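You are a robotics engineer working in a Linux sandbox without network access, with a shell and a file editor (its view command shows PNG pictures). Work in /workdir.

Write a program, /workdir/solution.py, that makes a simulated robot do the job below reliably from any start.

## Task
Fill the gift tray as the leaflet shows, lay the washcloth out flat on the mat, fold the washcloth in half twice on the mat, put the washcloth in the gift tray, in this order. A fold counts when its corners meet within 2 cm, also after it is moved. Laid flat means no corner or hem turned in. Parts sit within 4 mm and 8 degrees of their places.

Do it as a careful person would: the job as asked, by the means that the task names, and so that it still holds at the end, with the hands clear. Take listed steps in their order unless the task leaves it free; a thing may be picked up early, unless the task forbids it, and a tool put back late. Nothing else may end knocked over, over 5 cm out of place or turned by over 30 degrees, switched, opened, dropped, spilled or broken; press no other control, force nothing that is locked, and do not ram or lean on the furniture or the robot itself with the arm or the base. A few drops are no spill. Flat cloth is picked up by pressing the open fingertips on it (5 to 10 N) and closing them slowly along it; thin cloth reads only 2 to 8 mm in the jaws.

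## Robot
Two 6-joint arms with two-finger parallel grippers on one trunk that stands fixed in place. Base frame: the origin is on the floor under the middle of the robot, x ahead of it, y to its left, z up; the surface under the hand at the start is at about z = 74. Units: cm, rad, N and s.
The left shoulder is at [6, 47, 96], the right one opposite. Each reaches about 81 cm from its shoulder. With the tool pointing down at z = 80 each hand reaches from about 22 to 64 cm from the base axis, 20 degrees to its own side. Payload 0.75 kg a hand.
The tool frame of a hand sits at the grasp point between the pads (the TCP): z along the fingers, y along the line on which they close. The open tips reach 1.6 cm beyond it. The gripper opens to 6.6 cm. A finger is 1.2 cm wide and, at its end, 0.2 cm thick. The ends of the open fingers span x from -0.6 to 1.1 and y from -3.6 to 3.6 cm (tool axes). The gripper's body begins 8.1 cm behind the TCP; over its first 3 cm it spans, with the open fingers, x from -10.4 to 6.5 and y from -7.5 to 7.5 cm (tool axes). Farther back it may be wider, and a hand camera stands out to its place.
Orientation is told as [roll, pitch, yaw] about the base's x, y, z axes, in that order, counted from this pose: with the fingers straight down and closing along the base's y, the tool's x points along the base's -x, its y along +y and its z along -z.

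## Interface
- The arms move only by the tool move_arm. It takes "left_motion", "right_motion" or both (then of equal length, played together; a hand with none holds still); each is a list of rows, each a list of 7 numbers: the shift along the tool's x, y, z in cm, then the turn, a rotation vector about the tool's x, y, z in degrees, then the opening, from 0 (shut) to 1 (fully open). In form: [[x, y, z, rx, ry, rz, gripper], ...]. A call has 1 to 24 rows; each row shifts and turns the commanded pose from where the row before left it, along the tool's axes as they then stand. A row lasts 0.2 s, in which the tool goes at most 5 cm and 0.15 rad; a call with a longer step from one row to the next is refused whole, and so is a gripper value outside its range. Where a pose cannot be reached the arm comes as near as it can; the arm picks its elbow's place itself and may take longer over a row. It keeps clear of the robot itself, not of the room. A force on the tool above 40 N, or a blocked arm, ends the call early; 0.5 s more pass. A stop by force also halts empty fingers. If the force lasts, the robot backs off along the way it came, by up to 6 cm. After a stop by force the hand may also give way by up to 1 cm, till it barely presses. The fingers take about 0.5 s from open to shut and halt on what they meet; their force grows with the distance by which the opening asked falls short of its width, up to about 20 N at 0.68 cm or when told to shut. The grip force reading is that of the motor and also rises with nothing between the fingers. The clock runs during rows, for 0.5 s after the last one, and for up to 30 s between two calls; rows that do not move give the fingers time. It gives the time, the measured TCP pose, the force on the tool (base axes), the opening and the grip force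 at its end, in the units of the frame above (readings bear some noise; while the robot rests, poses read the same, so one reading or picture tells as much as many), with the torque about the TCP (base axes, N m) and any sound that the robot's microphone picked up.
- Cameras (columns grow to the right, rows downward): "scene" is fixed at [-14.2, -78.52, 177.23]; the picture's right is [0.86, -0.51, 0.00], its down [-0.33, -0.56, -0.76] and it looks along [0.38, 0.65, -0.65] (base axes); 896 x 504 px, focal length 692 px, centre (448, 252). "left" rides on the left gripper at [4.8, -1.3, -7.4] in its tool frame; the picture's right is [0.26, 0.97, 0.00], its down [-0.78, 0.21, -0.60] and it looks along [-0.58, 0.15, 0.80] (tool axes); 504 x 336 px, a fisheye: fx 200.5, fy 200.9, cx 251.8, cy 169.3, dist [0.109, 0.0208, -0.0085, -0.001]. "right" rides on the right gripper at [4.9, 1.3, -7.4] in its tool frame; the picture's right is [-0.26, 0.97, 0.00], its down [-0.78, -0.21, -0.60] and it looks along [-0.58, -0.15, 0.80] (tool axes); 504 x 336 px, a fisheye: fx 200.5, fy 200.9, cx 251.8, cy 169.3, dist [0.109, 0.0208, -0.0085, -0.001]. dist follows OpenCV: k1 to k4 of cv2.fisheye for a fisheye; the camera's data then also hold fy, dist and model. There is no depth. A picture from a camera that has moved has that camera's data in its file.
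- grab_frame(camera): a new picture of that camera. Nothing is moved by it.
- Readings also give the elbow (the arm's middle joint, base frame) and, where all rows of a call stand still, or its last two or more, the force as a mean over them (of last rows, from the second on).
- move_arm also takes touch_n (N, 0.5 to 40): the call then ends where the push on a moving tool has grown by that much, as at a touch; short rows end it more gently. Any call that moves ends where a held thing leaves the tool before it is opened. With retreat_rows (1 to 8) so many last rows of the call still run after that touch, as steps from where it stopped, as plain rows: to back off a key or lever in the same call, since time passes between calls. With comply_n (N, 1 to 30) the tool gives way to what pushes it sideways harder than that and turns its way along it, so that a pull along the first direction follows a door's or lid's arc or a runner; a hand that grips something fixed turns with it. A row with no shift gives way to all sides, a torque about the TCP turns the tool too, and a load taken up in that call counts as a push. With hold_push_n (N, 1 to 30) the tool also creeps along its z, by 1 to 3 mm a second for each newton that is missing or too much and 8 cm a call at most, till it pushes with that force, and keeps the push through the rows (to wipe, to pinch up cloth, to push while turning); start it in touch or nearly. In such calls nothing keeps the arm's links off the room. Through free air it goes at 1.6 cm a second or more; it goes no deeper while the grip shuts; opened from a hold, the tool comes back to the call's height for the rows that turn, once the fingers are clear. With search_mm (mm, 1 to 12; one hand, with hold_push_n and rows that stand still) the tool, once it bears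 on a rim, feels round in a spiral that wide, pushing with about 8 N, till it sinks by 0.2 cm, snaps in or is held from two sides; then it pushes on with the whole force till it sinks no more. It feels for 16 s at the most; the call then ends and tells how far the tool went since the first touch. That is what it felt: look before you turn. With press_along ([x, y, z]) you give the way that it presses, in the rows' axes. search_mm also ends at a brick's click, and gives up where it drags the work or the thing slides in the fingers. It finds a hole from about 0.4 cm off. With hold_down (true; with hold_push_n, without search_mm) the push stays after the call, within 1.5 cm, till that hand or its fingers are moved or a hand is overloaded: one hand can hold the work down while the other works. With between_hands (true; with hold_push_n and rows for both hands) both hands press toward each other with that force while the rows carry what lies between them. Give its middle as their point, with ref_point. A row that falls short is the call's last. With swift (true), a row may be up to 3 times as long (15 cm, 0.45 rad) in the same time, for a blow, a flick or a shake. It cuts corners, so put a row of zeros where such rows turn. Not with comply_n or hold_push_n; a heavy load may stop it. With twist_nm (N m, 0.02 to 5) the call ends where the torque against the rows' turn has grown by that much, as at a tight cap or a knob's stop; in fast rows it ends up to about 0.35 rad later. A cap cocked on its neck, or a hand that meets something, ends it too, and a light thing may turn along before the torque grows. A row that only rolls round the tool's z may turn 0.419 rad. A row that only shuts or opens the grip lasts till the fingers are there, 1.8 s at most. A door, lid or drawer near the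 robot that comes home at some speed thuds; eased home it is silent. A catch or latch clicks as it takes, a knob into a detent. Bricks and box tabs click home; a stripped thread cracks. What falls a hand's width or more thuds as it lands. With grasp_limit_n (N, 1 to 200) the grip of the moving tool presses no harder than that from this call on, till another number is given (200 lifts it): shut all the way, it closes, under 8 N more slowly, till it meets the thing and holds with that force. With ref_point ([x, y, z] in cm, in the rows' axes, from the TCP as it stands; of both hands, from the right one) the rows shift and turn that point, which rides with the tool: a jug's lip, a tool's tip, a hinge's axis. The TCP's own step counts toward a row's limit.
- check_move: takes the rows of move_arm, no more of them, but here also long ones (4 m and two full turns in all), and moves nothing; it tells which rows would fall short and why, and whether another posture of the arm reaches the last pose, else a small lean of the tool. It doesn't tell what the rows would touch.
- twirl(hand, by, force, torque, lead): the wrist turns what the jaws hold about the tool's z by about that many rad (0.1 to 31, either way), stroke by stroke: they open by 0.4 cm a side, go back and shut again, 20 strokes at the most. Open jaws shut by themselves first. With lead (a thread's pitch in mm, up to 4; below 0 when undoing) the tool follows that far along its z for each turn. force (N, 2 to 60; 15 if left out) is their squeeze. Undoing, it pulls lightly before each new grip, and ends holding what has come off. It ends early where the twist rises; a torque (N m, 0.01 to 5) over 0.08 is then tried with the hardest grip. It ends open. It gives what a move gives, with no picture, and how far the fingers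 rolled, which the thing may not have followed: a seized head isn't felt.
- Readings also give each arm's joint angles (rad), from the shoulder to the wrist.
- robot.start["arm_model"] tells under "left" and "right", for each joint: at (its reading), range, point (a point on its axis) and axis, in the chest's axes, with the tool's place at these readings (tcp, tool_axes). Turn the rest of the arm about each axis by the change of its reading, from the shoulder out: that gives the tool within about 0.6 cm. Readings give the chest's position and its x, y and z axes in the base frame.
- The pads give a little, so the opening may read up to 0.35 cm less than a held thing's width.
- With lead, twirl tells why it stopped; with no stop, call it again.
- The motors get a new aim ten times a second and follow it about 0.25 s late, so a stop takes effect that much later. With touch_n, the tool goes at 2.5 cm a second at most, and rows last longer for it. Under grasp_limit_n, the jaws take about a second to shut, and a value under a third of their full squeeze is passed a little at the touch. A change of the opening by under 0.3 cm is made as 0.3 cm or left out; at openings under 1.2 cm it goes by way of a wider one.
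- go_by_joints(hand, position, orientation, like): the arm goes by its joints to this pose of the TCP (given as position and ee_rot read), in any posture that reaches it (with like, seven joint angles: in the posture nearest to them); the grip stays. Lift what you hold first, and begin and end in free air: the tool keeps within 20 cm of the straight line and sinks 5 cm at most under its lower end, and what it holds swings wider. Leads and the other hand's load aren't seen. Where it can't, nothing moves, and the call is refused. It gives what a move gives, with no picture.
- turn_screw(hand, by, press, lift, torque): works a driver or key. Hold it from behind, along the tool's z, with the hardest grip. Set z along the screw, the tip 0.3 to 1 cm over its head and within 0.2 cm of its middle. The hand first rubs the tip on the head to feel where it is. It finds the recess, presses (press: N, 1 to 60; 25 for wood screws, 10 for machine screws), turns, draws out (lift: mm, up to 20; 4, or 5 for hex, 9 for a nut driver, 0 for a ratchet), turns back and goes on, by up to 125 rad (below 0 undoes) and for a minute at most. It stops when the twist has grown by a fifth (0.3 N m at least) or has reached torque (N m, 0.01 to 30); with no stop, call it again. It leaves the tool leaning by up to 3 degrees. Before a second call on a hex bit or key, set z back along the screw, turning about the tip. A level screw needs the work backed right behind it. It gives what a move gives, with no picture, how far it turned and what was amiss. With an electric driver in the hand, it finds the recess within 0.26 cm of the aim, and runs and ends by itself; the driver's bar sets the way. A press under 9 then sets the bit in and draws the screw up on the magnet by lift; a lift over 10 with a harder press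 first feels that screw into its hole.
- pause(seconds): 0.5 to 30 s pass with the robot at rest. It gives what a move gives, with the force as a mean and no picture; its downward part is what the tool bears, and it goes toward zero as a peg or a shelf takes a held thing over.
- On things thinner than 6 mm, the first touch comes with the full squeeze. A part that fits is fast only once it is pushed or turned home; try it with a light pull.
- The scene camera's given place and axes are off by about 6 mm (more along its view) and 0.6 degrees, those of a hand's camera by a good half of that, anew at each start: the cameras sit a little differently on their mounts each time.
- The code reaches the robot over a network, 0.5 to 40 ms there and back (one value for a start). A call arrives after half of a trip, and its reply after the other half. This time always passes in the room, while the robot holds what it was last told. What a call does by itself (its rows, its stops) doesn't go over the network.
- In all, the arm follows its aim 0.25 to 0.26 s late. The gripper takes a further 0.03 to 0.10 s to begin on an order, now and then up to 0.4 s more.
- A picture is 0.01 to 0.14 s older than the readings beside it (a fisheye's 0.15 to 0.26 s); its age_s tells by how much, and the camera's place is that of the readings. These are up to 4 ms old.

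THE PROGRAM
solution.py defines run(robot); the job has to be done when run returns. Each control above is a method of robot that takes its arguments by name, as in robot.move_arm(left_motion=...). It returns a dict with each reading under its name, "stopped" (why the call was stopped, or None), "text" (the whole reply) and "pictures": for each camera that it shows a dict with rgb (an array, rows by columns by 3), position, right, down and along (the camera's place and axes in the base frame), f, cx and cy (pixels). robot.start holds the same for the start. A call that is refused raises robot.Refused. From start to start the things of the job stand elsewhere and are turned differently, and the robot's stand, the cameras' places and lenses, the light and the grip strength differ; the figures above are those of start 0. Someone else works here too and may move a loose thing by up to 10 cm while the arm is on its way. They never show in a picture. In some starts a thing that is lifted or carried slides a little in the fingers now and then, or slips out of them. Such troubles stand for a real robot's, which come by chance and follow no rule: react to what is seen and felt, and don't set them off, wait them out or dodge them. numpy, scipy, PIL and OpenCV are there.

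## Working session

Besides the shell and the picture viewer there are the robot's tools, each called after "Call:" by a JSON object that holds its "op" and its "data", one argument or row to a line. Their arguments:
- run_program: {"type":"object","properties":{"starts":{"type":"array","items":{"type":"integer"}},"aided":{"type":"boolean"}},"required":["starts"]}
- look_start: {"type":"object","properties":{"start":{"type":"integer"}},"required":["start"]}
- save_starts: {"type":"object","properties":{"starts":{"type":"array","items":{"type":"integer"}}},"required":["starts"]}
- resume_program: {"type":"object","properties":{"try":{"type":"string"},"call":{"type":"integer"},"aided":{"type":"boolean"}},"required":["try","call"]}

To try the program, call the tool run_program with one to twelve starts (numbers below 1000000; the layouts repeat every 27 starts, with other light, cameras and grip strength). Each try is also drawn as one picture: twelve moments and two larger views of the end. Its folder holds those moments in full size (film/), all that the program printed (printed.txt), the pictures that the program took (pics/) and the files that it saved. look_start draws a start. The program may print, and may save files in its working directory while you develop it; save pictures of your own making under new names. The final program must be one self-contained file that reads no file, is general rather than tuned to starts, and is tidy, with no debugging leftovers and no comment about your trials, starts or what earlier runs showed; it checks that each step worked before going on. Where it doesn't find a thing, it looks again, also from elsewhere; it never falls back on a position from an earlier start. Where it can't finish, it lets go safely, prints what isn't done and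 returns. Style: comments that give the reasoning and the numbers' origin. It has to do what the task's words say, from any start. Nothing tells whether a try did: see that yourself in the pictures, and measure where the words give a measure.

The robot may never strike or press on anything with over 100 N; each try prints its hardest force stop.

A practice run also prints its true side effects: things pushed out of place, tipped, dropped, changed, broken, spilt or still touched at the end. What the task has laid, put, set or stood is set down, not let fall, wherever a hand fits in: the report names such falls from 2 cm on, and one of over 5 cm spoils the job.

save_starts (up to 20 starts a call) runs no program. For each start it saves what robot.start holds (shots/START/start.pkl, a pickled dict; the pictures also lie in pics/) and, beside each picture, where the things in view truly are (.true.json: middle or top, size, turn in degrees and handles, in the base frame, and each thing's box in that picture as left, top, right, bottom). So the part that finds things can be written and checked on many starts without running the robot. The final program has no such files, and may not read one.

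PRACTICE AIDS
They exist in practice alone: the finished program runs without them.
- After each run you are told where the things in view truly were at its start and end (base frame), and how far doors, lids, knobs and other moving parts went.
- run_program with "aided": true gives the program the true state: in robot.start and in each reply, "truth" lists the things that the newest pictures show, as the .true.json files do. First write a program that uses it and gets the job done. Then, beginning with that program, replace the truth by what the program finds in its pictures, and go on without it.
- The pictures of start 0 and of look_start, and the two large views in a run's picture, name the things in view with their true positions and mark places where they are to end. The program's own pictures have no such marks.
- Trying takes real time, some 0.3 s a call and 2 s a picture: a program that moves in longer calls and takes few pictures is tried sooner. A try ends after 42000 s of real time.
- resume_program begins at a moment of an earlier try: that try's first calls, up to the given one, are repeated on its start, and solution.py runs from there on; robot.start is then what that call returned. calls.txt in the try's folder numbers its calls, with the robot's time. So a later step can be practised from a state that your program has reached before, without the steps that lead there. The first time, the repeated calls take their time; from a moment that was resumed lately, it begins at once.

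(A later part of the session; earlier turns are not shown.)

```bash
cd /workdir
cat src/e_bench.py
```

```text
# ---------------------------------------------------------------------------
# Looking for things, moving among them, taking them and setting them down
# ---------------------------------------------------------------------------

def hand_solids(width, margin):
    """Fingers and body of a hand; the camera stands out at the body's front."""
    return finger_solids(width, margin) + [
        box_solid((-10.4 - margin, -7.5 - margin, -25), (6.5 + margin, 7.5 + margin, -8.1 + margin)),
        box_solid((2, -3.5, -12), (7.0 + margin, 3.5, -6.5 + margin))]


def inside(points, solids):
    return np.any([(points @ solid[:, :3].T <= solid[:, 3]).all(-1) for solid in solids], axis=0)


def backed(M, distance):
    return M @ pose((0, 0, -distance))


class Grip:
    """A way to hold a thing: a point between the fingertips in its frame, the
    direction (yaw) in which the jaws close, what they then read and how far they open
    before, a tilt about the line of closing, and how far the tips reach past the point."""

    def __init__(self, point, closing, width, opening, tilt=0.0, bite=0.0):
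        R = rot(np.radians(tilt) * heading(closing)) @ spin(closing - 90) @ DOWN_AXES
        self.tool = pose(point - R @ (TIPS - UP * bite), R)
        self.width, self.opening, self.cost = width, opening, 0.0


# For each shape, best first: the height of the fingertips above its foot, the
# direction of closing, its width there and the opening. In its place the insert
# stands 1.1 cm above the rim, and the gifts have neighbours along x, but for the
# soap, which has the card along y. The tips end 1.3 cm or more above the insert.
GRIPS = {INSERT: [(2.1, 90, 5.8, 6.6)], REST: [(0.9, 90, 3.2, 5.0)],
         CARD: [(3.4, 90, 0.25, 3.0), (4.6, 0, 6.0, 6.6)], SOAP: [(2.9, 0, 6.0, 6.6), (2.9, 90, 2.2, 4.2)],
         CANDLE: [(2.9, 90, 4.2, 6.2)], BOTTLE: [(3.3, 90, 3.2, 5.2)], BALM: [(3.6, 90, 1.7, 3.8)]}


def grips(shape, places):
    """The grips with level jaws and fingers from above at all of a thing's places,
    the most upright first. Past 50 degrees the hand's body would touch the table."""
    found = []
    for rank, (height, closing, width, opening) in enumerate(GRIPS[shape]):
        # On a thing that lies, the tips reach past its middle as far as the table allows.
        room = apply(places[0], UP * height)[2] - apply(places[0], shape.points)[:, 2].min()
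        for flip, tilt in itertools.product((0, 180), range(-90, 91, 5)):
            lean = lean_of(places[0] @ Grip(UP * height, closing + flip, width, opening, tilt).tool)
            bite = min(0.9, room - 0.15 - np.sin(np.radians(lean))) * (lean_of(places[0]) > 45)
            grip = Grip(UP * height, closing + flip, width, opening, tilt, max(0.0, bite))
            tools = [place @ grip.tool for place in places]
            grip.cost = max(map(lean_of, tools)) / 10 + 10 * rank
            if all(M[2, 2] < 0 and lean_of(M) <= 51 and abs(M[2, 1]) < 0.4 for M in tools):
                found.append(grip)
    return sorted(found, key=lambda grip: grip.cost)


# The arm strays by 2 to 3 mm even on a short way, and the seats leave 1.5 to 2 mm
# in all. So a part comes in tilted and short of its seat: its low side dips in,
# meets the far wall and draws the light tray along, till the high side drops in too.
# The slopes along x and y (degrees) are about two thirds of those that would jam.
ENTRY_SLOPES = {INSERT: (3, 4.5), CARD: (6, 12), SOAP: (7, 7), CANDLE: (10, 10), BOTTLE: (13, 13), BALM: (18, 18)}
ENTRY_SHORT, ENTRY_PAST = 0.28, 0.2


class Entry:
    """A sweep of a part over its seat in a level direction, in the axes of the seat's rim."""

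    def __init__(self, shape, way):
        self.way = np.sign(way) if shape.period else unit(way)
        self.slope = np.radians(ENTRY_SLOPES[shape]) * self.way[:2]
        self.start = -ENTRY_SHORT * self.way
        dips = np.abs(self.slope) * shape.size[:2] / 2
        # A block goes across first, so that its long sides guide it while it goes along.
        self.legs = [self.way * (0, 1, 0), self.way * (1, 0, 0)] if shape.period else [self.way]
        # The height of the foot's middle when it lands, and of its high side above that.
        self.landing, self.dip = (dips[0] - dips[1], dips[0]) if shape.period else (0.0, norm(dips))

    def at(self, place, z, shares=(1, 1)):
        return pose(place * (1, 1, 0) + UP * z, rot(np.cross(UP, np.r_[self.slope * shares, 0])))


# The share of a thing's edge points that a true fit has at least, where it is not 0.45.
LEAST_SHARE = {TRAY: 0.3, CARD: 0.3, INSERT: 0.55}


class Bench(Body):
    """The robot with what it knows of its table."""

    def __init__(self, robot):
        super().__init__(robot)
        self.things = {shape: Thing(shape) for shape in (TRAY, INSERT, REST, CARD, SOAP, CANDLE, BOTTLE, BALM)}
        self.mat = None
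        self.cloth_points = np.zeros((0, 3))

    def known(self, *but):
        return [thing for thing in self.things.values() if thing.offset is not None and thing not in but]

    def load(self, arm):
        return [thing for thing in self.known() if thing.rides_on(arm)]

    def busy(self, arm):
        """Whether a hand holds a thing, or up to four layers of cloth."""
        return bool(self.load(arm)) or (arm.opening == 0 and 0.12 < arm.width < 1.5)

    def floor(self, point):
        on_mat = np.abs(apply(inv(self.mat), point)[:2]).max() < MAT_HALF
        return MAT_TOP if on_mat else TABLE

    def other(self, arm):
        return self.right if arm is self.left else self.left

    def nearest(self, point):
        return self.left if point[1] > 0 else self.right

    # ---- moving

    def obstacles(self, *but):
        return np.vstack([np.zeros((0, 3))] + [thing.points for thing in self.known(*but)])

    @staticmethod
    def clashes(M, solids, points):
        """Whether solids in the tool frame would hold any of the points at the pose M."""
        return inside(apply(inv(M), points[norm(points - M[:3, 3]) < 22]), solids).any()

    def solids(self, arm, width, margin):
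        """The hand and a box round each thing that it carries, in the tool frame."""
        solids = hand_solids(width, margin)
        for thing in self.load(arm):
            to_thing = inv(thing.pose) @ arm.tool
            box = box_solid(thing.shape.low - margin, thing.shape.high + margin)
            solids.append(np.c_[box[:, :3] @ to_thing[:3, :3], box[:, 3] - box[:, :3] @ to_thing[:3, 3]])
        return solids

    def move(self, arm, *path, **options):
        arrived = super().move(arm, *path, **options)
        self.check_hold(arm)
        return arrived

    def travel(self, arm, goal, opening=None, speed=25.0):
        """Goes up, across and down to a pose. A load goes no higher than it takes to
        clear the things on the way: what slips from a low hand does not fall far."""
        self.make_way(self.other(arm), goal)
        load, start = self.load(arm), arm.tool
        solids = self.solids(arm, max(arm.width, opening or 0), 0.8)
        points = np.vstack([self.obstacles(*load), self.cloth_points])
        lowest = min(start[2, 3], goal[2, 3]) if load else TABLE + 12
        for z in lowest + np.arange(0, 24):
            ends = [M if z <= M[2, 3] else arm.leaning(raised(M, z - M[2, 3])) for M in (start, goal)]
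            joints = [arm.solve(M, WRIST_REACH + 0.7) for M in ends]
            if any(q is None for q in joints):
                continue
            way = [pose(ends[0][:3, 3] + share * (ends[1] - ends[0])[:3, 3],
                        arm.true(joints[0] + share * (joints[1] - joints[0]))[:3, :3])
                   for share in np.linspace(0, 1, 24)[1:-1]]
            # Under way the arm sags by up to 1.5 cm more than where it comes to rest.
            sags = [min(1.5, *(norm((M - end)[:2, 3]) / 3 for end in ends)) for M in way]
            if not any(self.clashes(raised(M, -sag), solids, points) or arm.meets_plate(M) for M, sag in zip(way, sags)):
                break
        path = [M for M, plain in zip(ends, (start, goal)) if M is not plain] + [goal]
        if not self.move(arm, *path, speed=speed, opening=opening):
            raise Lost(f"the {arm.name} hand was stopped on its way")

    def parking(self, arm):
        return arm.reaching((30, arm.side * 38, 102), -arm.side * 50, 10)

    def rise(self, arm):
        """Lifts a low hand straight up, clear of all that stands on the table."""
        above = arm.leaning(raised(arm.tool, TABLE + 13 - arm.tool[2, 3]))
        if arm.tool[2, 3] < TABLE + 11.5 and arm.can(above):
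            self.move(arm, above)

    def make_way(self, arm, goal):
        """Parks an empty hand if it is within 32 cm of where the other one is going."""
        near = arm.side * (arm.tool[1, 3] - goal[1, 3]) < 32
        if near and not self.busy(arm) and norm(arm.tool[:3, 3] - self.parking(arm)[:3, 3]) > 3:
            self.rise(arm)
            self.move(arm, self.parking(arm), speed=25)

    # ---- looking

    def area(self):
        """The table within reach; it ends 70 cm either side of the mat."""
        middle = self.mat[1, 3]
        return (19, max(-72, middle - 66)), (68, min(60, middle + 66))

    def survey(self, turn=0.0):
        """Pictures of the whole table from three distances a side. A loaded hand stays."""
        arms = [arm for arm in self.arms if not self.busy(arm)]
        views = [self.look(arm) for arm in self.arms if arm not in arms]
        for arm in arms:
            self.rise(arm)
        for x, z, tilt in ((26, 103, 0), (37, 104, 4), (45, 102, 16)):
            paths = {arm: [arm.reaching((x, arm.side * (31 - turn / 3), z), -arm.side * turn, tilt)] for arm in arms}
            self.move_both(paths, 25, {arm: FULL_OPEN for arm in arms})
            views += [self.look(arm) for arm in arms]
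        return views

    def views_of(self, arm, point, distance):
        """Pictures of a place from two sides, for depth."""
        views = []
        for turn, ahead in ((-35, 0), (35, 14)):
            M = arm.viewing(point, distance, arm.azimuth(point) + turn, 0, ahead)
            if M is not None:
                aside = shifted(M, heading(arm.azimuth(point) + 90) * turn * distance / 130)
                self.travel(arm, aside if arm.can(aside) else M, FULL_OPEN)
                views.append(self.look(arm))
        return views

    def spot(self, thing, views, area):
        """Searches pictures for a thing; True if it is there."""
        floors = [TABLE + 0.25]
        insert = self.things[INSERT]
        if thing.shape in POCKETS and insert.carrier is self.things[TRAY]:
            floors += [insert.pose[2, 3] + INSERT_TOP - depth for depth in (0, POCKET_DEPTH)]
        if thing.shape is CARD:
            floors.append(TABLE + 0.9)   # in its rest
        riders = [other for other in self.known() if other.rides_on(thing)]
        last, seat = None if thing.offset is None else thing.pose, None
        host = self.things[TRAY] if thing is insert else insert
        if thing.shape in SEATS and last is not None and host.rides_on(self.things[TRAY]) | (thing is insert):
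            seat = host.pose @ SEATS[thing.shape]
            seat = seat if norm((seat - last)[:2, 3]) < 3 else None
        M = search(thing.shape, views, self.known(thing, *riders), area, floors, last, seat)
        if M is None:
            return False
        if thing.offset is not None and thing.shape.period < 360 and M[2, 2] > 0.9:
            # Of the turns that look alike, the one nearest to the last known is meant.
            change = yaw_of(thing.pose) - yaw_of(M)
            M = M @ upright(0, 0, 0, change - (wrap(change, 180) if thing.shape.period else 0))
        support = self.support(thing, M)
        if lean_of(M) > 60:   # the pictures tell the height of a lying thing less well than its floor does
            floor = support.pose[2, 3] + TRAY_FLOOR if support else self.floor(M[:3, 3])
            M = raised(M, max(0.0, floor - apply(M, thing.shape.points)[:, 2].min()))
        thing.settle(M, support)
        if thing.shape is TRAY and insert.seated:
            any(self.refit(insert, view) for view in views)
        return True

    def support(self, thing, M):
        """The thing that another one stands in, if any."""
        for shape in (INSERT, REST, TRAY) if thing.shape in POCKETS else (TRAY,) if thing.shape is INSERT else ():
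            host = self.things[shape]
            if host.offset is not None and (np.abs(apply(inv(host.pose), M[:3, 3])[:2]) < shape.size[:2] / 2).all():
                return host
        return None

    def find(self, thing, places=()):
        """Looks for a thing round its last place, or closely at other likely places,
        and then over the whole table, twice."""
        low, high = self.area()
        spots = [] if thing.offset is None else [(thing.middle, 30), (thing.middle, 19)]
        for place, distance in spots + [(place, 19) for place in places]:
            place = np.r_[place[:2], TABLE + 2]
            arm = self.nearest(place)
            if self.busy(arm):   # the other hand looks across, from well away
                arm, distance = self.other(arm), distance + 22
            views = self.views_of(arm, place, distance)
            if views and self.spot(thing, views, (np.maximum(place[:2] - 16, low), np.minimum(place[:2] + 16, high))):
                return
        for turn in (0, 60):
            if self.spot(thing, self.survey(turn), (low, high)):
                return
        raise Trouble(f"the {thing.name} was not found")

    def refit(self, thing, view, swivels=()):
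        """Corrects a thing's pose by a close picture; False if it is not about there.
        A held thing is also tried as if it had swivelled in the jaws by so many degrees."""
        if thing.shape is CARD and isinstance(thing.carrier, Thing):
            thing = thing.carrier   # seen from above, a standing card is a mere line
        held = isinstance(thing.carrier, Arm)
        spread, axes = (HELD, view.tool) if held else (RESTING, None)
        reaches = (5.0, 11.0, 25.0)
        if thing.shape is TRAY:
            # From close by its pale, parallel edges are mistaken for one another, and
            # the pictures that found it are better. This one only confirms them.
            spread, reaches = np.array(RESTING) / 25, (3.5,)
        fits = []
        while len(fits) < len(reaches) and not any(fit[1] > 0.75 for fit in fits):
            fits.append(fit_shape(thing.shape, thing.pose, [view], self.known(thing), reaches[len(fits)], spread, axes))
        M, share, count = max(fits, key=lambda fit: fit[1])
        for swivel in swivels:
            guess = view.tool @ pose(R=rot([0, np.radians(swivel), 0])) @ thing.offset
            fit = fit_shape(thing.shape, guess, [view], self.known(thing), 14.0, spread, axes)
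            if fit[1] > share + 0.08:
                M, share, count = fit
        say("refit", thing.name, "held" * held, to_six(inv(thing.pose) @ M) * [1, 1, 1, 57, 57, 57], round(share, 2), count)
        if share < LEAST_SHARE.get(thing.shape, 0.45) or count < 20:
            return False
        if thing.shape is INSERT and thing.seated:
            # The insert is a close fit in the tray and far easier to see, so it places both.
            tray = M @ inv(BAY)
            thing.carrier.settle(upright(*tray[:2, 3], M[2, 3] - TRAY_FLOOR, yaw_of(tray)), None)
        else:
            thing.settle(M, thing.carrier)
        return True

    # ---- taking and setting down

    def riders(self, thing):
        return [other for other in self.known() if other.rides_on(thing)]

    def top(self, thing):
        return max(other.points[:, 2].max() for other in [thing] + self.riders(thing))

    def best_grip(self, arm, thing, *places):
        """The cheapest grip that suits all the places, or None. Leaning costs, and so
        does a wrist near the end of its roll, which leaves no room to correct."""
        points, best = self.obstacles(thing, *self.riders(thing)), None
        for grip in grips(thing.shape, places):
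            tools = [place @ grip.tool for place in places]
            if best and grip.cost >= best.cost:
                break
            if not all(arm.can(M, backed(M, 4)) for M in tools):
                continue
            if any(self.clashes(M, hand_solids(grip.opening if M is tools[0] else grip.width + 0.8, 0.1), points)
                   for M in tools):
                continue
            roll = max(abs(arm.solve(M)[5]) for M in tools)
            grip.cost += roll / 10 + 10 * max(0.0, roll - 2.7)
            if not best or grip.cost < best.cost:
                best = grip
        return best

    def check_hold(self, arm):
        """Raises Lost if the thing in a hand has slipped out: the jaws have closed."""
        for thing in self.load(arm):
            if thing.carrier is arm and arm.width < 0.5 * thing.held_width:
                thing.settle(thing.pose, None)
                raise Lost(f"the {thing.name} slipped out of the {arm.name} hand")

    def close_on(self, arm, thing, grip, limit=200):
        """Brings the jaws round a thing and shuts them. Returns the tool's target."""
        depth = self.top(thing) - apply(thing.pose @ grip.tool, TIPS)[2]
        self.travel(arm, arm.leaning(backed(thing.pose @ grip.tool, depth + 2.5)), grip.opening)
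        # The last look comes as late as it can, for the thing may have been moved.
        if not self.refit(thing, self.look(arm)):
            raise Lost(f"the {thing.name} is no longer where it was")
        target = thing.pose @ grip.tool
        self.move(arm, backed(target, depth + 0.7), speed=10)
        self.creep(arm, backed(target, depth + 0.5), TIPS, 0.15, 2)
        self.move(arm, target, speed=3, free=False, touch_n=20)
        say("take", thing.name, apply(inv(target), apply(arm.tool, TIPS)) - TIPS, arm.force)
        if (inv(target) @ arm.tool)[2, 3] > -0.6:
            self.grip(arm, 0, limit)
            say("width", arm.width, arm.squeeze)
            # The pads give by up to 0.35 cm.
            if max(grip.width - 0.5, grip.width / 3) < arm.width < grip.width + 0.25:
                return target
            self.grip(arm, grip.opening)
        self.move(arm, backed(target, depth + 2.0), speed=10)
        raise Lost(f"the {arm.name} hand missed the {thing.name}")

    def take(self, arm, thing, goal):
        """Grips a thing so that it can be set down at the goal, and lifts it clear."""
        grip = self.best_grip(arm, thing, thing.pose, goal)
        if grip is None:
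            raise Lost(f"the {arm.name} hand has no grip on the {thing.name}")
        target = self.close_on(arm, thing, grip)
        # A thing that stands in a seat must leave it straight up.
        lift = 2.4 if thing.carrier in (self.things[REST], self.things[INSERT]) else 1.5
        # Closing centres the thing between the pads, and squares it to them.
        slide = (inv(arm.tool) @ target)[:3, 3] * (1, 0, 1)
        thing.settle(arm.tool @ pose(slide) @ inv(grip.tool), arm)
        thing.held_width = arm.width
        self.move(arm, raised(target, lift), speed=8)

    def let_go(self, arm, thing, carrier):
        """Opens the jaws by no more than neighbours allow, and backs off."""
        thing.settle(thing.pose, carrier)
        self.grip(arm, min(arm.width + 1.4, FULL_OPEN))
        self.move(arm, arm.leaning(backed(arm.tool, self.top(thing) - apply(arm.tool, TIPS)[2] + 2.5)), speed=12)

    def hover(self, arm, thing, goal):
        """Carries a thing to a pose and sees how it now sits in the jaws."""
        self.travel(arm, goal @ inv(thing.offset), speed=18)
        view = self.look(arm)
        self.check_hold(arm)
        self.refit(thing, view)
        return view

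    def set_down(self, arm, thing, goal):
        self.hover(arm, thing, raised(goal, 1.5))
        self.move(arm, raised(goal, -0.25) @ inv(thing.offset), speed=6, free=False)
        say("set down", thing.name, to_six(inv(goal) @ thing.pose), arm.force)
        self.let_go(arm, thing, None)
        thing.settle(shifted(goal, (thing.pose - goal)[:3, 3] * (1, 1, 0)), None)

    def lookout(self, arm, thing, host, mouth):
        """A place near a seat's mouth from where the held thing leaves edges of the
        host in view, both lengthwise and across. Near and low places are preferred."""
        solids, points = self.solids(arm, arm.width, 0.6), self.obstacles(thing)
        stand_in, choices = Thing(thing.shape), [(0.0, (0, 0, 7))]
        for offset in itertools.product((0, -5, 5), (4, -4, 10), (2.5, 7)):
            stand_in.settle(mouth @ pose(offset), None)
            M = stand_in.pose @ inv(thing.offset)
            if arm.can(M) and not self.clashes(M, solids, points):
                edges = visible_edges(host.shape, host.pose, arm.view.moved_to(M), self.known(host, thing) + [stand_in])
                shown = min(45, *np.abs(edges[:, 3:5]).sum(0))
                choices.append((shown - norm(offset) / 2 - 2 * offset[2], offset))
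        return mouth @ pose(max(choices)[1])

    def entries(self, arm, thing, host, mouth):
        """The sweeps that the arm can make without touching the parts nearby. It
        strays most along its reach, so those that go that way come first."""
        inward = host.pose[:3, :3].T @ heading(arm.azimuth(mouth[:3, 3]) + 180) * (1, 1, 0)
        solids, points, found = hand_solids(arm.width, 0.15), self.obstacles(thing), []
        for turn in (0, 180, 90, 270):
            way = spin(turn) @ inward
            if thing.shape is INSERT:
                way[1] = 1.0   # toward the end wall, not the small stops
            entry = Entry(thing.shape, way)
            tools = [mouth @ M @ inv(thing.offset) for M in (entry.at(entry.start, 1.0), entry.at(0.4 * entry.way, -0.5))]
            if arm.can(*tools) and not any(self.clashes(M, solids, points) for M in tools):
                found.append(entry)
        return found

    def sweep(self, arm, thing, mouth, entry, depth):
        """Works a held part into its seat; True if it went all the way down."""
        def go(place, z, shares, speed=1.5):
            self.move(arm, mouth @ entry.at(place, z, shares) @ inv(thing.offset), speed=speed, free=False)
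            say("sweep", np.r_[place[:2], z], to_six(inv(mouth) @ thing.pose) * [1, 1, 1, 57, 57, 57], arm.force)
            return (inv(mouth) @ thing.pose)[:3, 3]

        above = mouth @ entry.at(entry.start, entry.dip + 0.5) @ inv(thing.offset)
        self.travel(arm, raised(above, 0.7), speed=12)
        self.move(arm, above, speed=4)
        self.creep(arm, above, thing.offset[:3, 3], 0.15, 2)
        say("way", entry.way)
        # The arm gives by 1 cm to 8 N, and a part that hangs by one end swivels in the jaws
        # from 5 N on. So the aim lies only 3 mm below the part, and runs ahead of it
        # till friction is overcome.
        aim, shares = entry.start, (1, 1)
        foot = go(aim, entry.landing - 0.3, shares, 2)
        rim = max(0.0, foot[2] - entry.landing)
        for leg in entry.legs:
            if leg is not entry.legs[0]:
                foot = go(aim + 0.2 * entry.legs[0], rim - entry.landing - 0.25, shares)
                aim, shares = foot + 0.1 * entry.legs[0], (1, 0)
            for lead in (0.3, 0.7, 1.1):
                aim = aim + leg * (ENTRY_PAST + lead - aim @ leg)
                foot = go(aim, max(foot[2] - 0.25, -0.7), shares)
                if foot @ leg > ENTRY_PAST - 0.05:
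                    break
        # It keeps pushing on, tilted, till the high side is well below the rim.
        for z in (0.55, 0.85):
            aim = aim + 0.25 * entry.way
            foot = go(aim, rim - entry.dip - z, shares)
            if foot[2] < rim - entry.dip - 0.25:
                foot = go(foot, min(foot[2] - 0.3, -1.1), (0, 0), 2)
                return go(foot, -depth - 0.4, (0, 0), 3)[2] < rim + 0.45 - depth
        return False

    def fit_in(self, arm, thing, host, seat, depth, tries):
        """Puts a held thing into its seat (a pose in the host), so deep below a rim.
        False if it would not go in; it is then still held."""
        def mouth():
            return host.pose @ raised(seat, depth)

        for attempt in range(tries):
            view = self.hover(arm, thing, self.lookout(arm, thing, host, mouth()))
            if not self.refit(host, view):
                self.find(self.things[TRAY])
                self.refit(host, self.hover(arm, thing, self.lookout(arm, thing, host, mouth())))
            entries = self.entries(arm, thing, host, mouth())
            if not entries:
                break
            if self.sweep(arm, thing, mouth(), entries[attempt % len(entries)], depth):
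                # The tray has come along: the seat is where the part is.
                tray = self.things[TRAY]
                tray.settle(shifted(tray.pose, (thing.pose - host.pose @ seat)[:3, 3] * (1, 1, 0)), None)
                self.let_go(arm, thing, host)
                thing.settle(host.pose @ seat, host)
                return True
            # It may have swivelled, so it comes out with room to spare and is looked at.
            height = mouth()[2, 3] + 1.0 + thing.shape.size[0] / 10 - thing.pose[2, 3]
            self.move(arm, arm.leaning(raised(arm.tool, height)), speed=6)
            self.refit(thing, self.look(arm), (-10, 10, -20, 20, -30, 30))
        return False

    def persist(self, thing, step, tries=5):
        """Runs a step on a thing; after a failed grasp it finds the thing and starts over."""
        for _ in range(tries):
            try:
                return step()
            except Lost as reason:
                say("LOST", reason)
                # It may have been moved along with what it stands in.
                tray, rest = self.things[TRAY], self.things[REST]
                if thing.rides_on(tray):
                    self.find(tray)
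                sought = rest if thing.rides_on(rest) else thing
                if not isinstance(sought.carrier, Arm):
                    self.find(sought)
        raise Trouble(f"the {thing.name} could not be handled")
```

```bash
cd /workdir && cat src/f_tray.py && cat src/d_things.py
```

```text
# ---------------------------------------------------------------------------
# Filling the tray
# ---------------------------------------------------------------------------

GIFTS = (SOAP, CANDLE, BOTTLE, BALM)
CLOTH_PLACE = np.array([0.0, -3.3, TRAY_FLOOR])   # the middle of the tray's free part


class Packer(Bench):
    """Steps 1 to 5 of the leaflet."""

    def take_stock(self, views):
        """Finds all the rigid things, and the room that the cloth takes."""
        views = self.survey() + views
        low, high = self.area()
        tray, rest, card = (self.things[shape] for shape in (TRAY, REST, CARD))
        for shape in (TRAY, INSERT) + GIFTS:
            if not self.spot(self.things[shape], views, (low, high)):
                # From afar a bright picture may wash a gift out against the tray's floor.
                self.find(self.things[shape], apply(tray.pose, [(0, -5, 0), (0, 5, 0)]) if shape in GIFTS else ())
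        # The tray looks the same from both ends, but the gifts leave the insert's bay free.
        if np.mean([apply(inv(tray.pose), self.things[shape].middle)[1] for shape in GIFTS]) > 0:
            places = {shape: self.things[shape].pose for shape in GIFTS}
            tray.settle(tray.pose @ upright(0, 0, 0, 180), None)
            for shape, place in places.items():
                self.things[shape].settle(place, self.things[shape].carrier)
        for shape in GIFTS:
            self.face(self.things[shape], yaw_of(tray.pose))
        # The rest is of the tray's wood, so it is sought beside the tray.
        if not self.spot(rest, views, ((low[0], tray.points[:, 1].max() + 2), high)):
            self.find(rest)
        # The card stands 0.8 cm above the rest's foot, with its print (its -y) to the front.
        self.face(rest, -90)
        card.settle(rest.pose @ pose((0, 0, 0.8)), rest)
        self.cloth_points = cloth_hull(views, (low, high))

    @staticmethod
    def face(thing, yaw):
        """Of the turns of a standing thing that look alike, takes the nearest to a yaw."""
        if thing.pose[2, 2] > 0.9:
            change = yaw - yaw_of(thing.pose)
            turn = change - (wrap(change, thing.shape.period) if thing.shape.period else 0)
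            thing.settle(thing.pose @ upright(0, 0, 0, turn), thing.carrier)

    def tray_shift(self):
        """The least shift that takes the tray off the mat, leaves a hand room between the mat
        and the gifts, and brings all that is to be done in the tray within easy reach, but
        takes it no nearer to the leaflet behind the mat."""
        tray, arm = self.things[TRAY].pose, self.right
        outline = apply(tray, TRAY.edges(None)[::3, :3])
        work = apply(tray, [(-8.3, 10.2, 0), (8.3, 10.2, 0), (-5, -8, 0), (5, -8, 0)])

        def depth_behind_mat(points):
            return points[np.abs(points[:, 1] - self.mat[1, 3]) < 36, 0].max(initial=0)

        def off_mat(points):
            return np.abs(apply(inv(self.mat), points)[:, :2]).max(1).min() - MAT_HALF

        def cost(shift):
            reach = norm((work + shift - arm.shoulder)[:, :2])
            faults = [2.5 - off_mat(outline + shift), 9 - off_mat(work[:2] + shift),
                      28 - reach.min(), reach.max() - 55, 27 - (work + shift)[:, 0].min(),
                      depth_behind_mat(outline + shift) - max(56, depth_behind_mat(outline)),
                      self.area()[0][1] - (outline + shift)[:, 1].min()]
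            return norm(shift) + 10 * np.maximum(faults, 0).sum()

        return min(level_grid((-14, -28), (12, 8), 1.0, 0.0).reshape(-1, 3), key=cost)

    def clear_mat(self):
        """Draws the tray aside by its wall, if it is in the way or out of reach."""
        tray, arm = self.things[TRAY], self.right
        shift = self.tray_shift()
        say("tray shift", shift)
        if norm(shift) < 1.5:
            return
        shift = shift + unit(shift)   # the arm trails, and the tray may turn a little
        points, way = self.obstacles(tray), tray.pose[:3, :3].T @ unit(shift)
        choices = []
        for *point, dx, dy, _ in polyline(rectangle(0, 0, 20.6, 27.0, TRAY_RIM - 1.2), 0.5):
            beside_stop = abs(point[1] - 6.9) < 2
            if beside_stop or min(10.3 - abs(point[0]), 13.5 - abs(point[1]), key=lambda gap: gap < 0.1) < 2:
                continue
            for flip in (90, 270):
                grip = Grip(np.array(point), bearing((dx, dy)) + flip, 0.6, 2.6)
                M = tray.pose @ grip.tool
                # Drawn along a line through its middle, the tray does not turn.
                cost = abs(np.cross(point, way)[2]) + 3 * (point @ way < 0) + abs(wrap(yaw_of(M) - 180)) / 200
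                choices.append((cost, len(choices), grip, M))
        for _, _, grip, M in sorted(choices):
            if arm.can(M, backed(M, 4), shifted(M, shift)) and not self.clashes(M, hand_solids(grip.opening, 0.3), points):
                break
        else:
            raise Trouble("the tray cannot be drawn off the mat")
        self.drag(arm, tray, grip, shift)
        if norm(self.tray_shift()) > 2.5:
            raise Lost("the tray is not yet clear of the mat")

    def drag(self, arm, thing, grip, shift, limit=200):
        """Draws a thing, with what it stands in, over the table."""
        target = self.close_on(arm, thing, grip, limit)
        self.move(arm, shifted(target, shift), speed=6, free=False)
        base = thing.carrier or thing
        base.settle(shifted(base.pose, (arm.tool - target)[:3, 3] * (1, 1, 0)), None)
        self.let_go(arm, thing, thing.carrier)
        self.find(base)

    def shoving(self, thing, place, way, gap):
        """The pose in which both fingertips are about to push a block across its length:
        in the insert's widest pocket, or else behind it. They lean so that the hand stays on
        the side away from the robot's plate."""
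        wall = (*POCKETS[SOAP], 0) if thing.shape is INSERT else (0, 0, 0)
        wall = apply(place, wall) + way * (1.15 if thing.shape is INSERT else -thing.shape.size[1] / 2)
        outward = way * np.sign(way[0])
        point = wall - way * (0.65 + gap) + UP * (thing.shape.size[2] - 0.9)
        return self.left.hand(point, bearing(outward), 20, bearing(-outward), TIPS)

    def shove(self, thing, goal):
        arm = self.left
        way = thing.pose[:3, 1] * np.sign(thing.pose[:3, 1] @ (goal - thing.pose)[:3, 3])
        self.travel(arm, raised(self.shoving(thing, thing.pose, way, 0.5), 4), 3.6)
        if not self.refit(thing, self.look(arm)):
            raise Lost(f"the {thing.name} is no longer where it was")
        way = thing.pose[:3, 1] * np.sign(thing.pose[:3, 1] @ way)
        start, end = self.shoving(thing, thing.pose, way, 0.5), shifted(thing.pose, (goal - thing.pose)[:3, 3] @ way * way)
        self.move(arm, raised(start, 1.6), speed=8)
        self.creep(arm, raised(start, 1.4), TIPS, 0.15, 2)
        # Fingers that land on the block's top draw it along by friction.
        self.move(arm, start, speed=2, free=False, touch_n=9)
        self.move(arm, raised(self.shoving(thing, end, way, -0.4), min(0.5, arm.tool[2, 3] - start[2, 3])), speed=5, free=False)
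        self.move(arm, shifted(arm.tool, -0.4 * way), shifted(arm.tool, 5 * UP - 0.4 * way), speed=10)
        thing.settle(end, None)
        self.find(thing)

    def free_at(self, thing, place, margin):
        """Whether a thing would stand there with so much room round it."""
        points = np.vstack([self.obstacles(thing, *self.riders(thing)), self.cloth_points])
        own = apply(place, thing.shape.points[::7])
        return cdist(own[:, :2], points[:, :2]).min() > margin

    def meeting_place(self, arm, thing, stance, next_grip):
        """A free place between the arms where one of them can set a thing down in a
        stance, so that both this grip and the next are easy; None if there is none."""
        def stretch(spot):
            return max(norm(spot - side.shoulder[:2]) for side in self.arms) + 8 / (spot[0] - 26)

        found = []
        for x, y in sorted(itertools.product(range(30, 47, 4), range(-16, 9, 4)), key=stretch):
            for turn in (0, 30, -30, 60, -60, 90, -90, 120, -120, 150, -150, 180):
                place = upright(x, y, self.floor((x, y, 0)), yaw_of(thing.pose) + turn) @ stance
                first = self.free_at(thing, place, 3.5) and self.best_grip(arm, thing, thing.pose, place)
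                second = first and next_grip(place)
                if second:
                    found.append((first.cost + second.cost + abs(turn) / 300, len(found), place))
                    if found[-1][0] < 0.8:
                        return place
            if len(found) > 5:
                break
        return min(found)[2] if found else None

    def carry(self, arm, thing, goal):
        if thing.carrier is not arm:
            self.take(arm, thing, goal)
        self.set_down(arm, thing, goal)

    def within_reach(self, thing, place, outward):
        """Moves a place away from the robot till the left hand could grip a thing
        there from above, and a little more, since a pushed thing falls short."""
        grip = Grip(UP * GRIPS[thing.shape][0][0], 90, 0, 0).tool
        for step in np.arange(0, 12, 0.5):
            M = shifted(place, outward * (step - 0.8))
            if any(self.left.can(M @ upright(0, 0, 0, turn) @ grip) for turn in (0, 180)):
                break
        return shifted(place, outward * step)

    def off_plate(self, thing):
        """Gets the insert or the rest out from beside the plate, where no hand can close on it."""
        arm, outward = self.left, thing.pose[:3, 1] * np.sign(thing.pose[0, 1])
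        place = self.within_reach(thing, shifted(thing.pose, outward * 1.5), outward)
        if thing.shape is REST:
            # There is no room for the fingers behind it, but its card can be held. The grip is
            # gentle and low, or the rest would tip, and by the faces as soon as they are in reach.
            card, shift = self.things[CARD], (place - thing.pose)[:3, 3]
            options = [Grip(UP * 2.7, closing + flip, width, opening, tilt) for _, closing, width, opening in GRIPS[CARD]
                       for tilt in (0, 15, -15, 25, -25) for flip in (0, 180)]
            for grip in options:
                M = card.pose @ grip.tool
                if arm.can(shifted(M, -0.7 * outward), backed(M, 7), shifted(M, shift)):
                    return self.drag(arm, card, grip, shift, 8)
            raise Trouble("the card rest cannot be reached")
        grip = self.best_grip(arm, thing, place)
        in_the_way = self.clashes(self.shoving(thing, place, outward, 0), hand_solids(3.6, 1.5), self.obstacles(thing))
        if in_the_way or not (self.free_at(thing, place, 1.5) and grip and grip.cost < 2.5):
            self.persist(self.things[REST], lambda: self.bring(CARD))
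        if not self.best_grip(arm, thing, thing.pose):
            self.shove(thing, place)

    def stand_up(self, thing):
        """Stands a fallen gift up. The hand has to lean by 45 degrees before and after,
        so a gift that lies among other things is first laid down in the open."""
        def erect(place):
            middle = apply(place, thing.shape.middle)
            turn = rot(unit(np.cross(place[:3, 2], UP)) * np.arccos(place[2, 2]))
            return pose((*middle[:2], self.floor(middle)), turn @ place[:3, :3])

        def next_grip(place):
            return self.best_grip(self.right, thing, place, erect(place))

        if thing.carrier is not None or not next_grip(thing.pose):
            stance = max(thing.shape.stances, key=lambda M: abs(M[2, :3] @ thing.pose[2, :3]))
            if stance[2, :3] @ thing.pose[2, :3] < 0:   # it lies on the opposite side
                stance = stance @ upright(0, 0, 0, 180)
            arms = [arm for arm in (self.right, self.left) if self.best_grip(arm, thing, thing.pose)]
            place = self.meeting_place(arms[0], thing, stance, next_grip) if arms else None
            if place is None:
                raise Lost(f"the fallen {thing.name} cannot be gripped")
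            self.carry(arms[0], thing, place)
            self.find(thing)
        self.carry(self.right, thing, erect(thing.pose))
        self.find(thing)

    def bring(self, shape):
        """Passes a part on till the right hand can take it straight to its seat.
        The card cannot stand alone, so it comes in its rest."""
        thing, goal = self.things[shape], self.things[TRAY].pose @ BAY
        goal = goal if shape is INSERT else goal @ SEATS[shape]
        load = thing.carrier if thing.carrier is self.things[REST] else thing
        if shape in GIFTS and lean_of(thing.pose) > 60 and thing.carrier not in self.arms:
            self.stand_up(thing)

        def last_grip(place):
            return self.best_grip(self.right, thing, place @ inv(load.pose) @ thing.pose, goal)

        grip = thing.carrier is self.right or last_grip(load.pose)
        if grip is True or grip and grip.cost < 3.5:
            return
        if load.shape is REST and self.rest_home is None:
            self.rest_home = load.pose
        for _ in range(3 if load.shape in (INSERT, REST) and load.carrier is None else 0):
            if not any(self.best_grip(arm, load, load.pose) for arm in self.arms):
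                self.off_plate(load)
        for arm in [load.carrier] if load.carrier in self.arms else self.arms:
            place = self.best_grip(arm, load, load.pose) and self.meeting_place(arm, load, np.eye(4), last_grip)
            if place is not None:
                return self.carry(arm, load, place)
        raise Lost(f"the {thing.name} cannot be brought within reach")

    def seated(self, shape, views):
        """Whether pictures show a part level, down in its seat and within 3 mm of its middle.
        The insert may have drawn the tray along; there is no other place within 1.2 cm
        where it could lie on the tray's floor."""
        thing, host = self.things[shape], self.things[TRAY if shape is INSERT else INSERT]
        seat = host.pose @ SEATS[shape]
        M, share, _ = max((fit_shape(shape, seat, views, self.known(thing), reach, (0.5, 0.5, 0.3, 0.03, 0.03, 0.1))
                           for reach in (5.0, 12.0)), key=lambda fit: fit[1])
        miss = to_six(inv(seat) @ M)
        say("seated", shape.name, miss * [1, 1, 1, 57, 57, 57], round(share, 2))
        return (share > LEAST_SHARE.get(shape, 0.4) and norm(miss[:2]) < (1.2 if shape is INSERT else 0.3)
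                and abs(miss[2]) < 0.45 and norm(miss[3:]) < np.radians(6))

    def pack(self, shape):
        """Takes a part with the right hand and puts it into its seat."""
        arm, thing, tray = self.right, self.things[shape], self.things[TRAY]
        host = tray if shape is INSERT else self.things[INSERT]
        self.bring(shape)
        if thing.carrier is not arm:
            if shape is INSERT:
                self.find(tray)   # once it is held, the insert hides most of the tray
            self.origin = thing.pose
            self.take(arm, thing, host.pose @ SEATS[shape])
        depth, tries = (TRAY_RIM - TRAY_FLOOR, 1) if shape is INSERT else (POCKET_DEPTH, 8 if shape is CARD else 4)
        if not self.fit_in(arm, thing, host, SEATS[shape], depth, tries):
            if shape is not CARD:   # the card cannot stand by itself
                self.set_down(arm, thing, self.origin)
            raise Lost(f"the {thing.name} would not go into the {host.name}")
        # From above, a leaning part looks much like an upright one, so it is seen from the side too.
        views = [self.look(arm)]
        for side in (-8, 8):
            aside = arm.leaning(shifted(arm.tool, side * host.pose[:3, 1] + 2 * UP))
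            if len(views) < 2 and arm.can(aside):
                self.travel(arm, aside)
                views.append(self.look(arm))
        for again in (False, True):
            if again:
                views = self.views_of(arm, thing.middle, 22)
            if host is not tray and views:
                self.refit(host, views[0])
            thing.seated = bool(views) and self.seated(shape, views)
            if thing.seated:
                self.refit(self.things[INSERT], views[0])
                return
        raise Lost(f"the {thing.name} is not in its seat")

    def return_rest(self):
        """Puts the rest back where it stood; the last bit toward the plate it is pushed."""
        rest, home = self.things[REST], self.rest_home
        if home is not None and norm((rest.pose - home)[:2, 3]) > 6.5:
            outward = home[:3, 1] * np.sign(home[0, 1])
            self.carry(self.left, rest, self.within_reach(rest, home, outward))
        if home is not None and norm((rest.pose - home)[:2, 3]) > 2.5:
            self.shove(rest, home)

    def fill_tray(self):
        things = self.things
        self.rest_home = self.origin = None
        self.persist(things[TRAY], self.clear_mat)
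        for shape in (INSERT, CARD) + GIFTS:
            self.persist(things[shape], lambda: self.pack(shape))
        self.persist(things[REST], self.return_rest)


# ---------------------------------------------------------------------------
# Finding things: their colours give a rough pose, their edges the exact one
# ---------------------------------------------------------------------------

class Thing:
    """A shape and its pose, which rides with its carrier: a thing, a hand or None."""

    def __init__(self, shape):
        self.shape, self.name = shape, shape.name
        self.carrier = self.offset = self.held_width = None
        self.seated = False

    def settle(self, M, carrier):
        self.carrier, self.offset = carrier, M if carrier is None else inv(carrier.pose) @ M

    def rides_on(self, carrier):
        return self.carrier is carrier or (isinstance(self.carrier, Thing) and self.carrier.rides_on(carrier))

    @property
    def pose(self):
        return self.offset if self.carrier is None else self.carrier.pose @ self.offset

    @property
    def middle(self):
        return apply(self.pose, self.shape.middle)

    @property
    def points(self):
        return apply(self.pose, self.shape.points)


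def lean_of(M):
    """Degrees between a pose's z and the vertical."""
    return np.degrees(np.arccos(min(1.0, abs(M[2, 2]))))


def level_grid(low, high, step, z):
    xs, ys = (np.arange(a, b + step / 2, step) for a, b in zip(low, high))
    return np.stack([*np.meshgrid(xs, ys, indexing="ij"), np.full((len(xs), len(ys)), z)], -1)


def votes(view, colour):
    """For a colour 1, for the bare ground -1, and less against for what may hide it."""
    ground = view.mask("table") | view.mask("mat")
    return np.select([view.mask(colour), ground, view.clear], [1.0, -1.0, -0.4], 0.0)


def candidates(shape, views, area):
    """The likeliest places in an area: spots of the thing's colour and size."""
    found = []
    # From straight above, the lip balm shows nothing but its cap.
    for part in shape.parts if shape is BALM else shape.parts[:1]:
        grid = level_grid(*area, 0.5, TABLE + part.points[:, 2].mean())
        seen = sum(view.at(view.clear, grid) for view in views)
        plan = sum(view.at(view.mask(part.colour), grid) for view in views) / (seen + 0.5)
        sigma = np.sqrt(shape.size[0] * shape.size[1]) / 3 / 0.5
        blurred = [cv2.GaussianBlur(plan, (0, 0), k * sigma, borderType=cv2.BORDER_CONSTANT) for k in (1, 2.5)]
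        score = blurred[0] - blurred[1]
        peaks = (score == cv2.dilate(score, disc(6))) & (score > max(0.01, 0.4 * score.max()))
        found += list(grid[peaks][np.argsort(-score[peaks])[:3]])
    return found


def match(shape, stance, views, centre, radius, yaws, floor):
    """Slides the thing's silhouettes, with a border that counts against, over the
    views' votes. Returns the best agreement (1 at most) and its pose."""
    step = np.clip(shape.size.max() / 40, 0.15, 0.3)
    level = floor + apply(stance, shape.middle)[2]
    half = int((norm(shape.size[:2]) / 2 + shape.size[2] + 1) / step)
    slack = int(radius / step)
    grid = level_grid(centre[:2] - (half + slack) * step, centre[:2] + (half + slack) * step, step, level)
    colours = {part.colour for part in shape.parts} - {None}
    plans = {(view, colour): view.at(votes(view, colour), grid) for view in views for colour in colours}
    best = (-np.inf, None)
    for yaw in yaws:
        M = upright(*centre[:2], floor, yaw) @ stance
        agreement = weight = 0.0
        for (view, colour), plan in plans.items():
            own, other = np.zeros((2, 2 * half + 1, 2 * half + 1), np.uint8)
            for part in shape.parts:
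                rays = apply(M, part.corners) - view.eye
                cast = view.eye + rays * ((level - view.eye[2]) / np.minimum(rays[:, 2:], -1.0))
                cells = np.int32(16 * ((cast[:, :2] - centre[:2]) / step + half)[:, ::-1])
                cv2.fillConvexPoly(own if part.colour == colour else other, cv2.convexHull(cells), 1, shift=4)
            template = (2 * np.float32(own) - cv2.dilate(own, disc(4))) * (1 - other)
            agreement = agreement + cv2.matchTemplate(plan, template, cv2.TM_CCORR)
            weight = weight + cv2.matchTemplate(np.float32(plan != 0), np.abs(template), cv2.TM_CCORR)
        # Half a silhouette is added, so that a glimpse cannot score high.
        score = agreement / (weight + 0.5 * np.abs(template).sum() + 1)
        cell = np.unravel_index(score.argmax(), score.shape)
        if score[cell] > best[0]:
            best = (score[cell], shifted(M, np.r_[(np.array(cell) - slack) * step, 0]))
    return best


def visible_edges(shape, M, view, others):
    """The edges that no part of the thing itself, or of another, hides from a view."""
    edges = shape.edges(apply(inv(M), view.eye))
    points = apply(M, edges[:, :3])
    shown = view.at(view.clear, points) > 0.5
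    for other, place in [(shape, M)] + [(thing.shape, thing.pose) for thing in others]:
        eye = apply(inv(place), view.eye)
        rays = apply(inv(place), points) - eye
        for part in other.parts:
            # Its own parts are shrunk, or they would hide their edges; others grow by their error.
            margin = -0.03 if other is shape else 0.08
            shown &= entry(eye, rays, part.solid + [0, 0, 0, margin]) > 1
    return edges[shown]


# How far a pose may be from the guess (cm and rad): resting on a support, in level
# axes, and held in the jaws, in the tool's axes, where it can slide and swivel.
RESTING = (1.0, 1.0, 0.2, 0.01, 0.01, 0.1)
HELD = (0.5, 0.1, 0.5, 0.015, 0.1, 0.02)
ASKEW = (0.7, 0.7, 0.4, 0.1, 0.1, 0.05)   # with one side on the rim of its seat


def fit_shape(shape, guess, views, others, reach=5.0, spread=RESTING, axes=None):
    """Fits a shape to the edges in views, from up to `reach` pixels away. Returns
    its pose, the share of its edge points that agree and their number."""
    frame = pose(apply(guess, shape.middle)) if axes is None else axes
    in_frame, change = inv(frame) @ guess, np.eye(4)
    for reach in np.geomspace(reach, 1.5, 4):
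        M, sightings, total = frame @ change @ in_frame, [], 0
        for view in views:
            edges = visible_edges(shape, M, view, others)
            points, pixels, normals = find_edges(view, M, edges, view.smooth, reach, least=7.0)
            sightings.append((view, frame, apply(in_frame, points), pixels, normals))
            total += len(edges)
        change, miss, _ = fit_edges(sightings, change, np.eye(4), spread, reach / 3)
    agreeing = (np.abs(miss) < 0.8).sum()
    return frame @ change @ in_frame, agreeing / (total + 10), agreeing


def facing(view, point, within=60.0):
    return norm(point - view.eye) < within and view.at(view.lens, np.array([point]))[0] > 0.5


def nearest_views(views, point):
    return sorted((view for view in views if facing(view, point)), key=lambda view: norm(view.eye - point))[:4]


def askew_fits(shape, seat, views, others):
    """Scored poses of a part that hangs in its seat, with one side on the rim."""
    fits = []
    for way, rise in itertools.product(range(0, 360, 90 if shape.period else 60), (0.45, 0.8)):
        half = min(np.abs(heading(way)) @ shape.size, shape.size[:2].max()) / 2
        guess = seat @ pose(UP * (POCKET_DEPTH - rise), rot(heading(way + 90) * min(0.45, rise / half)))
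        M, share, _ = fit_shape(shape, guess, views, others, 9.0, ASKEW)
        agreement, _ = match(shape, pose(R=M[:3, :3]), views, M[:3, 3], 0.3, [0], M[2, 3])
        fits.append((agreement + share - 0.1, M))   # in doubt, a part stands straight
    return fits


def search(shape, views, others, area, floors=(TABLE + 0.25,), last=None, seat=None):
    """The pose of a shape somewhere in an area (lowest and highest x, y), or None. Its
    last known pose, if it stood upright, is always among those tried, and so is its seat."""
    hits, fits = [], []
    if seat is not None and nearest_views(views, seat[:3, 3]):
        fits = askew_fits(shape, seat, nearest_views(views, seat[:3, 3]), others)
    if last is not None and lean_of(last) < 10 and nearest_views(views, last[:3, 3]):
        level = upright(*last[:2, 3], min(floors, key=lambda floor: abs(floor - last[2, 3])), yaw_of(last))
        hits.append((1.0, level, np.eye(4), shape.period, nearest_views(views, last[:3, 3])))
    for centre in candidates(shape, views, area):
        near = nearest_views(views, centre)
        for stance, floor in itertools.product(shape.stances if near else [], floors):
            turns = 180 if shape.period else 360 * (abs(stance[2, 2]) < 0.9)
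            agreement, M = match(shape, stance, near, centre, 2 + shape.size.max() / 4, range(0, max(turns, 1), 15), floor)
            hits.append((agreement, M @ inv(stance), stance, turns, near))
            if shape is TRAY:   # nearly square, so a quarter turn may score better by chance
                hits.append((agreement, M @ upright(0, 0, 0, 90), stance, turns, near))
    for _, base, stance, turns, near in sorted(hits, key=lambda hit: -hit[0])[:5]:
        yaws = yaw_of(base) + (np.arange(-9, 10, 1.5) if turns else np.zeros(1))
        agreement, rough = match(shape, stance, near, base[:3, 3], 1.5, yaws, base[2, 3])
        # A silhouette may be the same after half a turn; inner edges tell which is right.
        for turn in range(0, max(shape.period, 1), 180) if agreement > 0.15 else []:
            M, share, _ = fit_shape(shape, rough @ upright(0, 0, 0, turn), near, others)
            fits.append((agreement + share, M))
    # True poses score 0.3 to 0.65 by colour and 0.6 to 0.95 by edges.
    score, M = max(fits, key=lambda fit: fit[0], default=(0, None))
    search.last = (score, 0)
    return M if score > 0.8 else None
```

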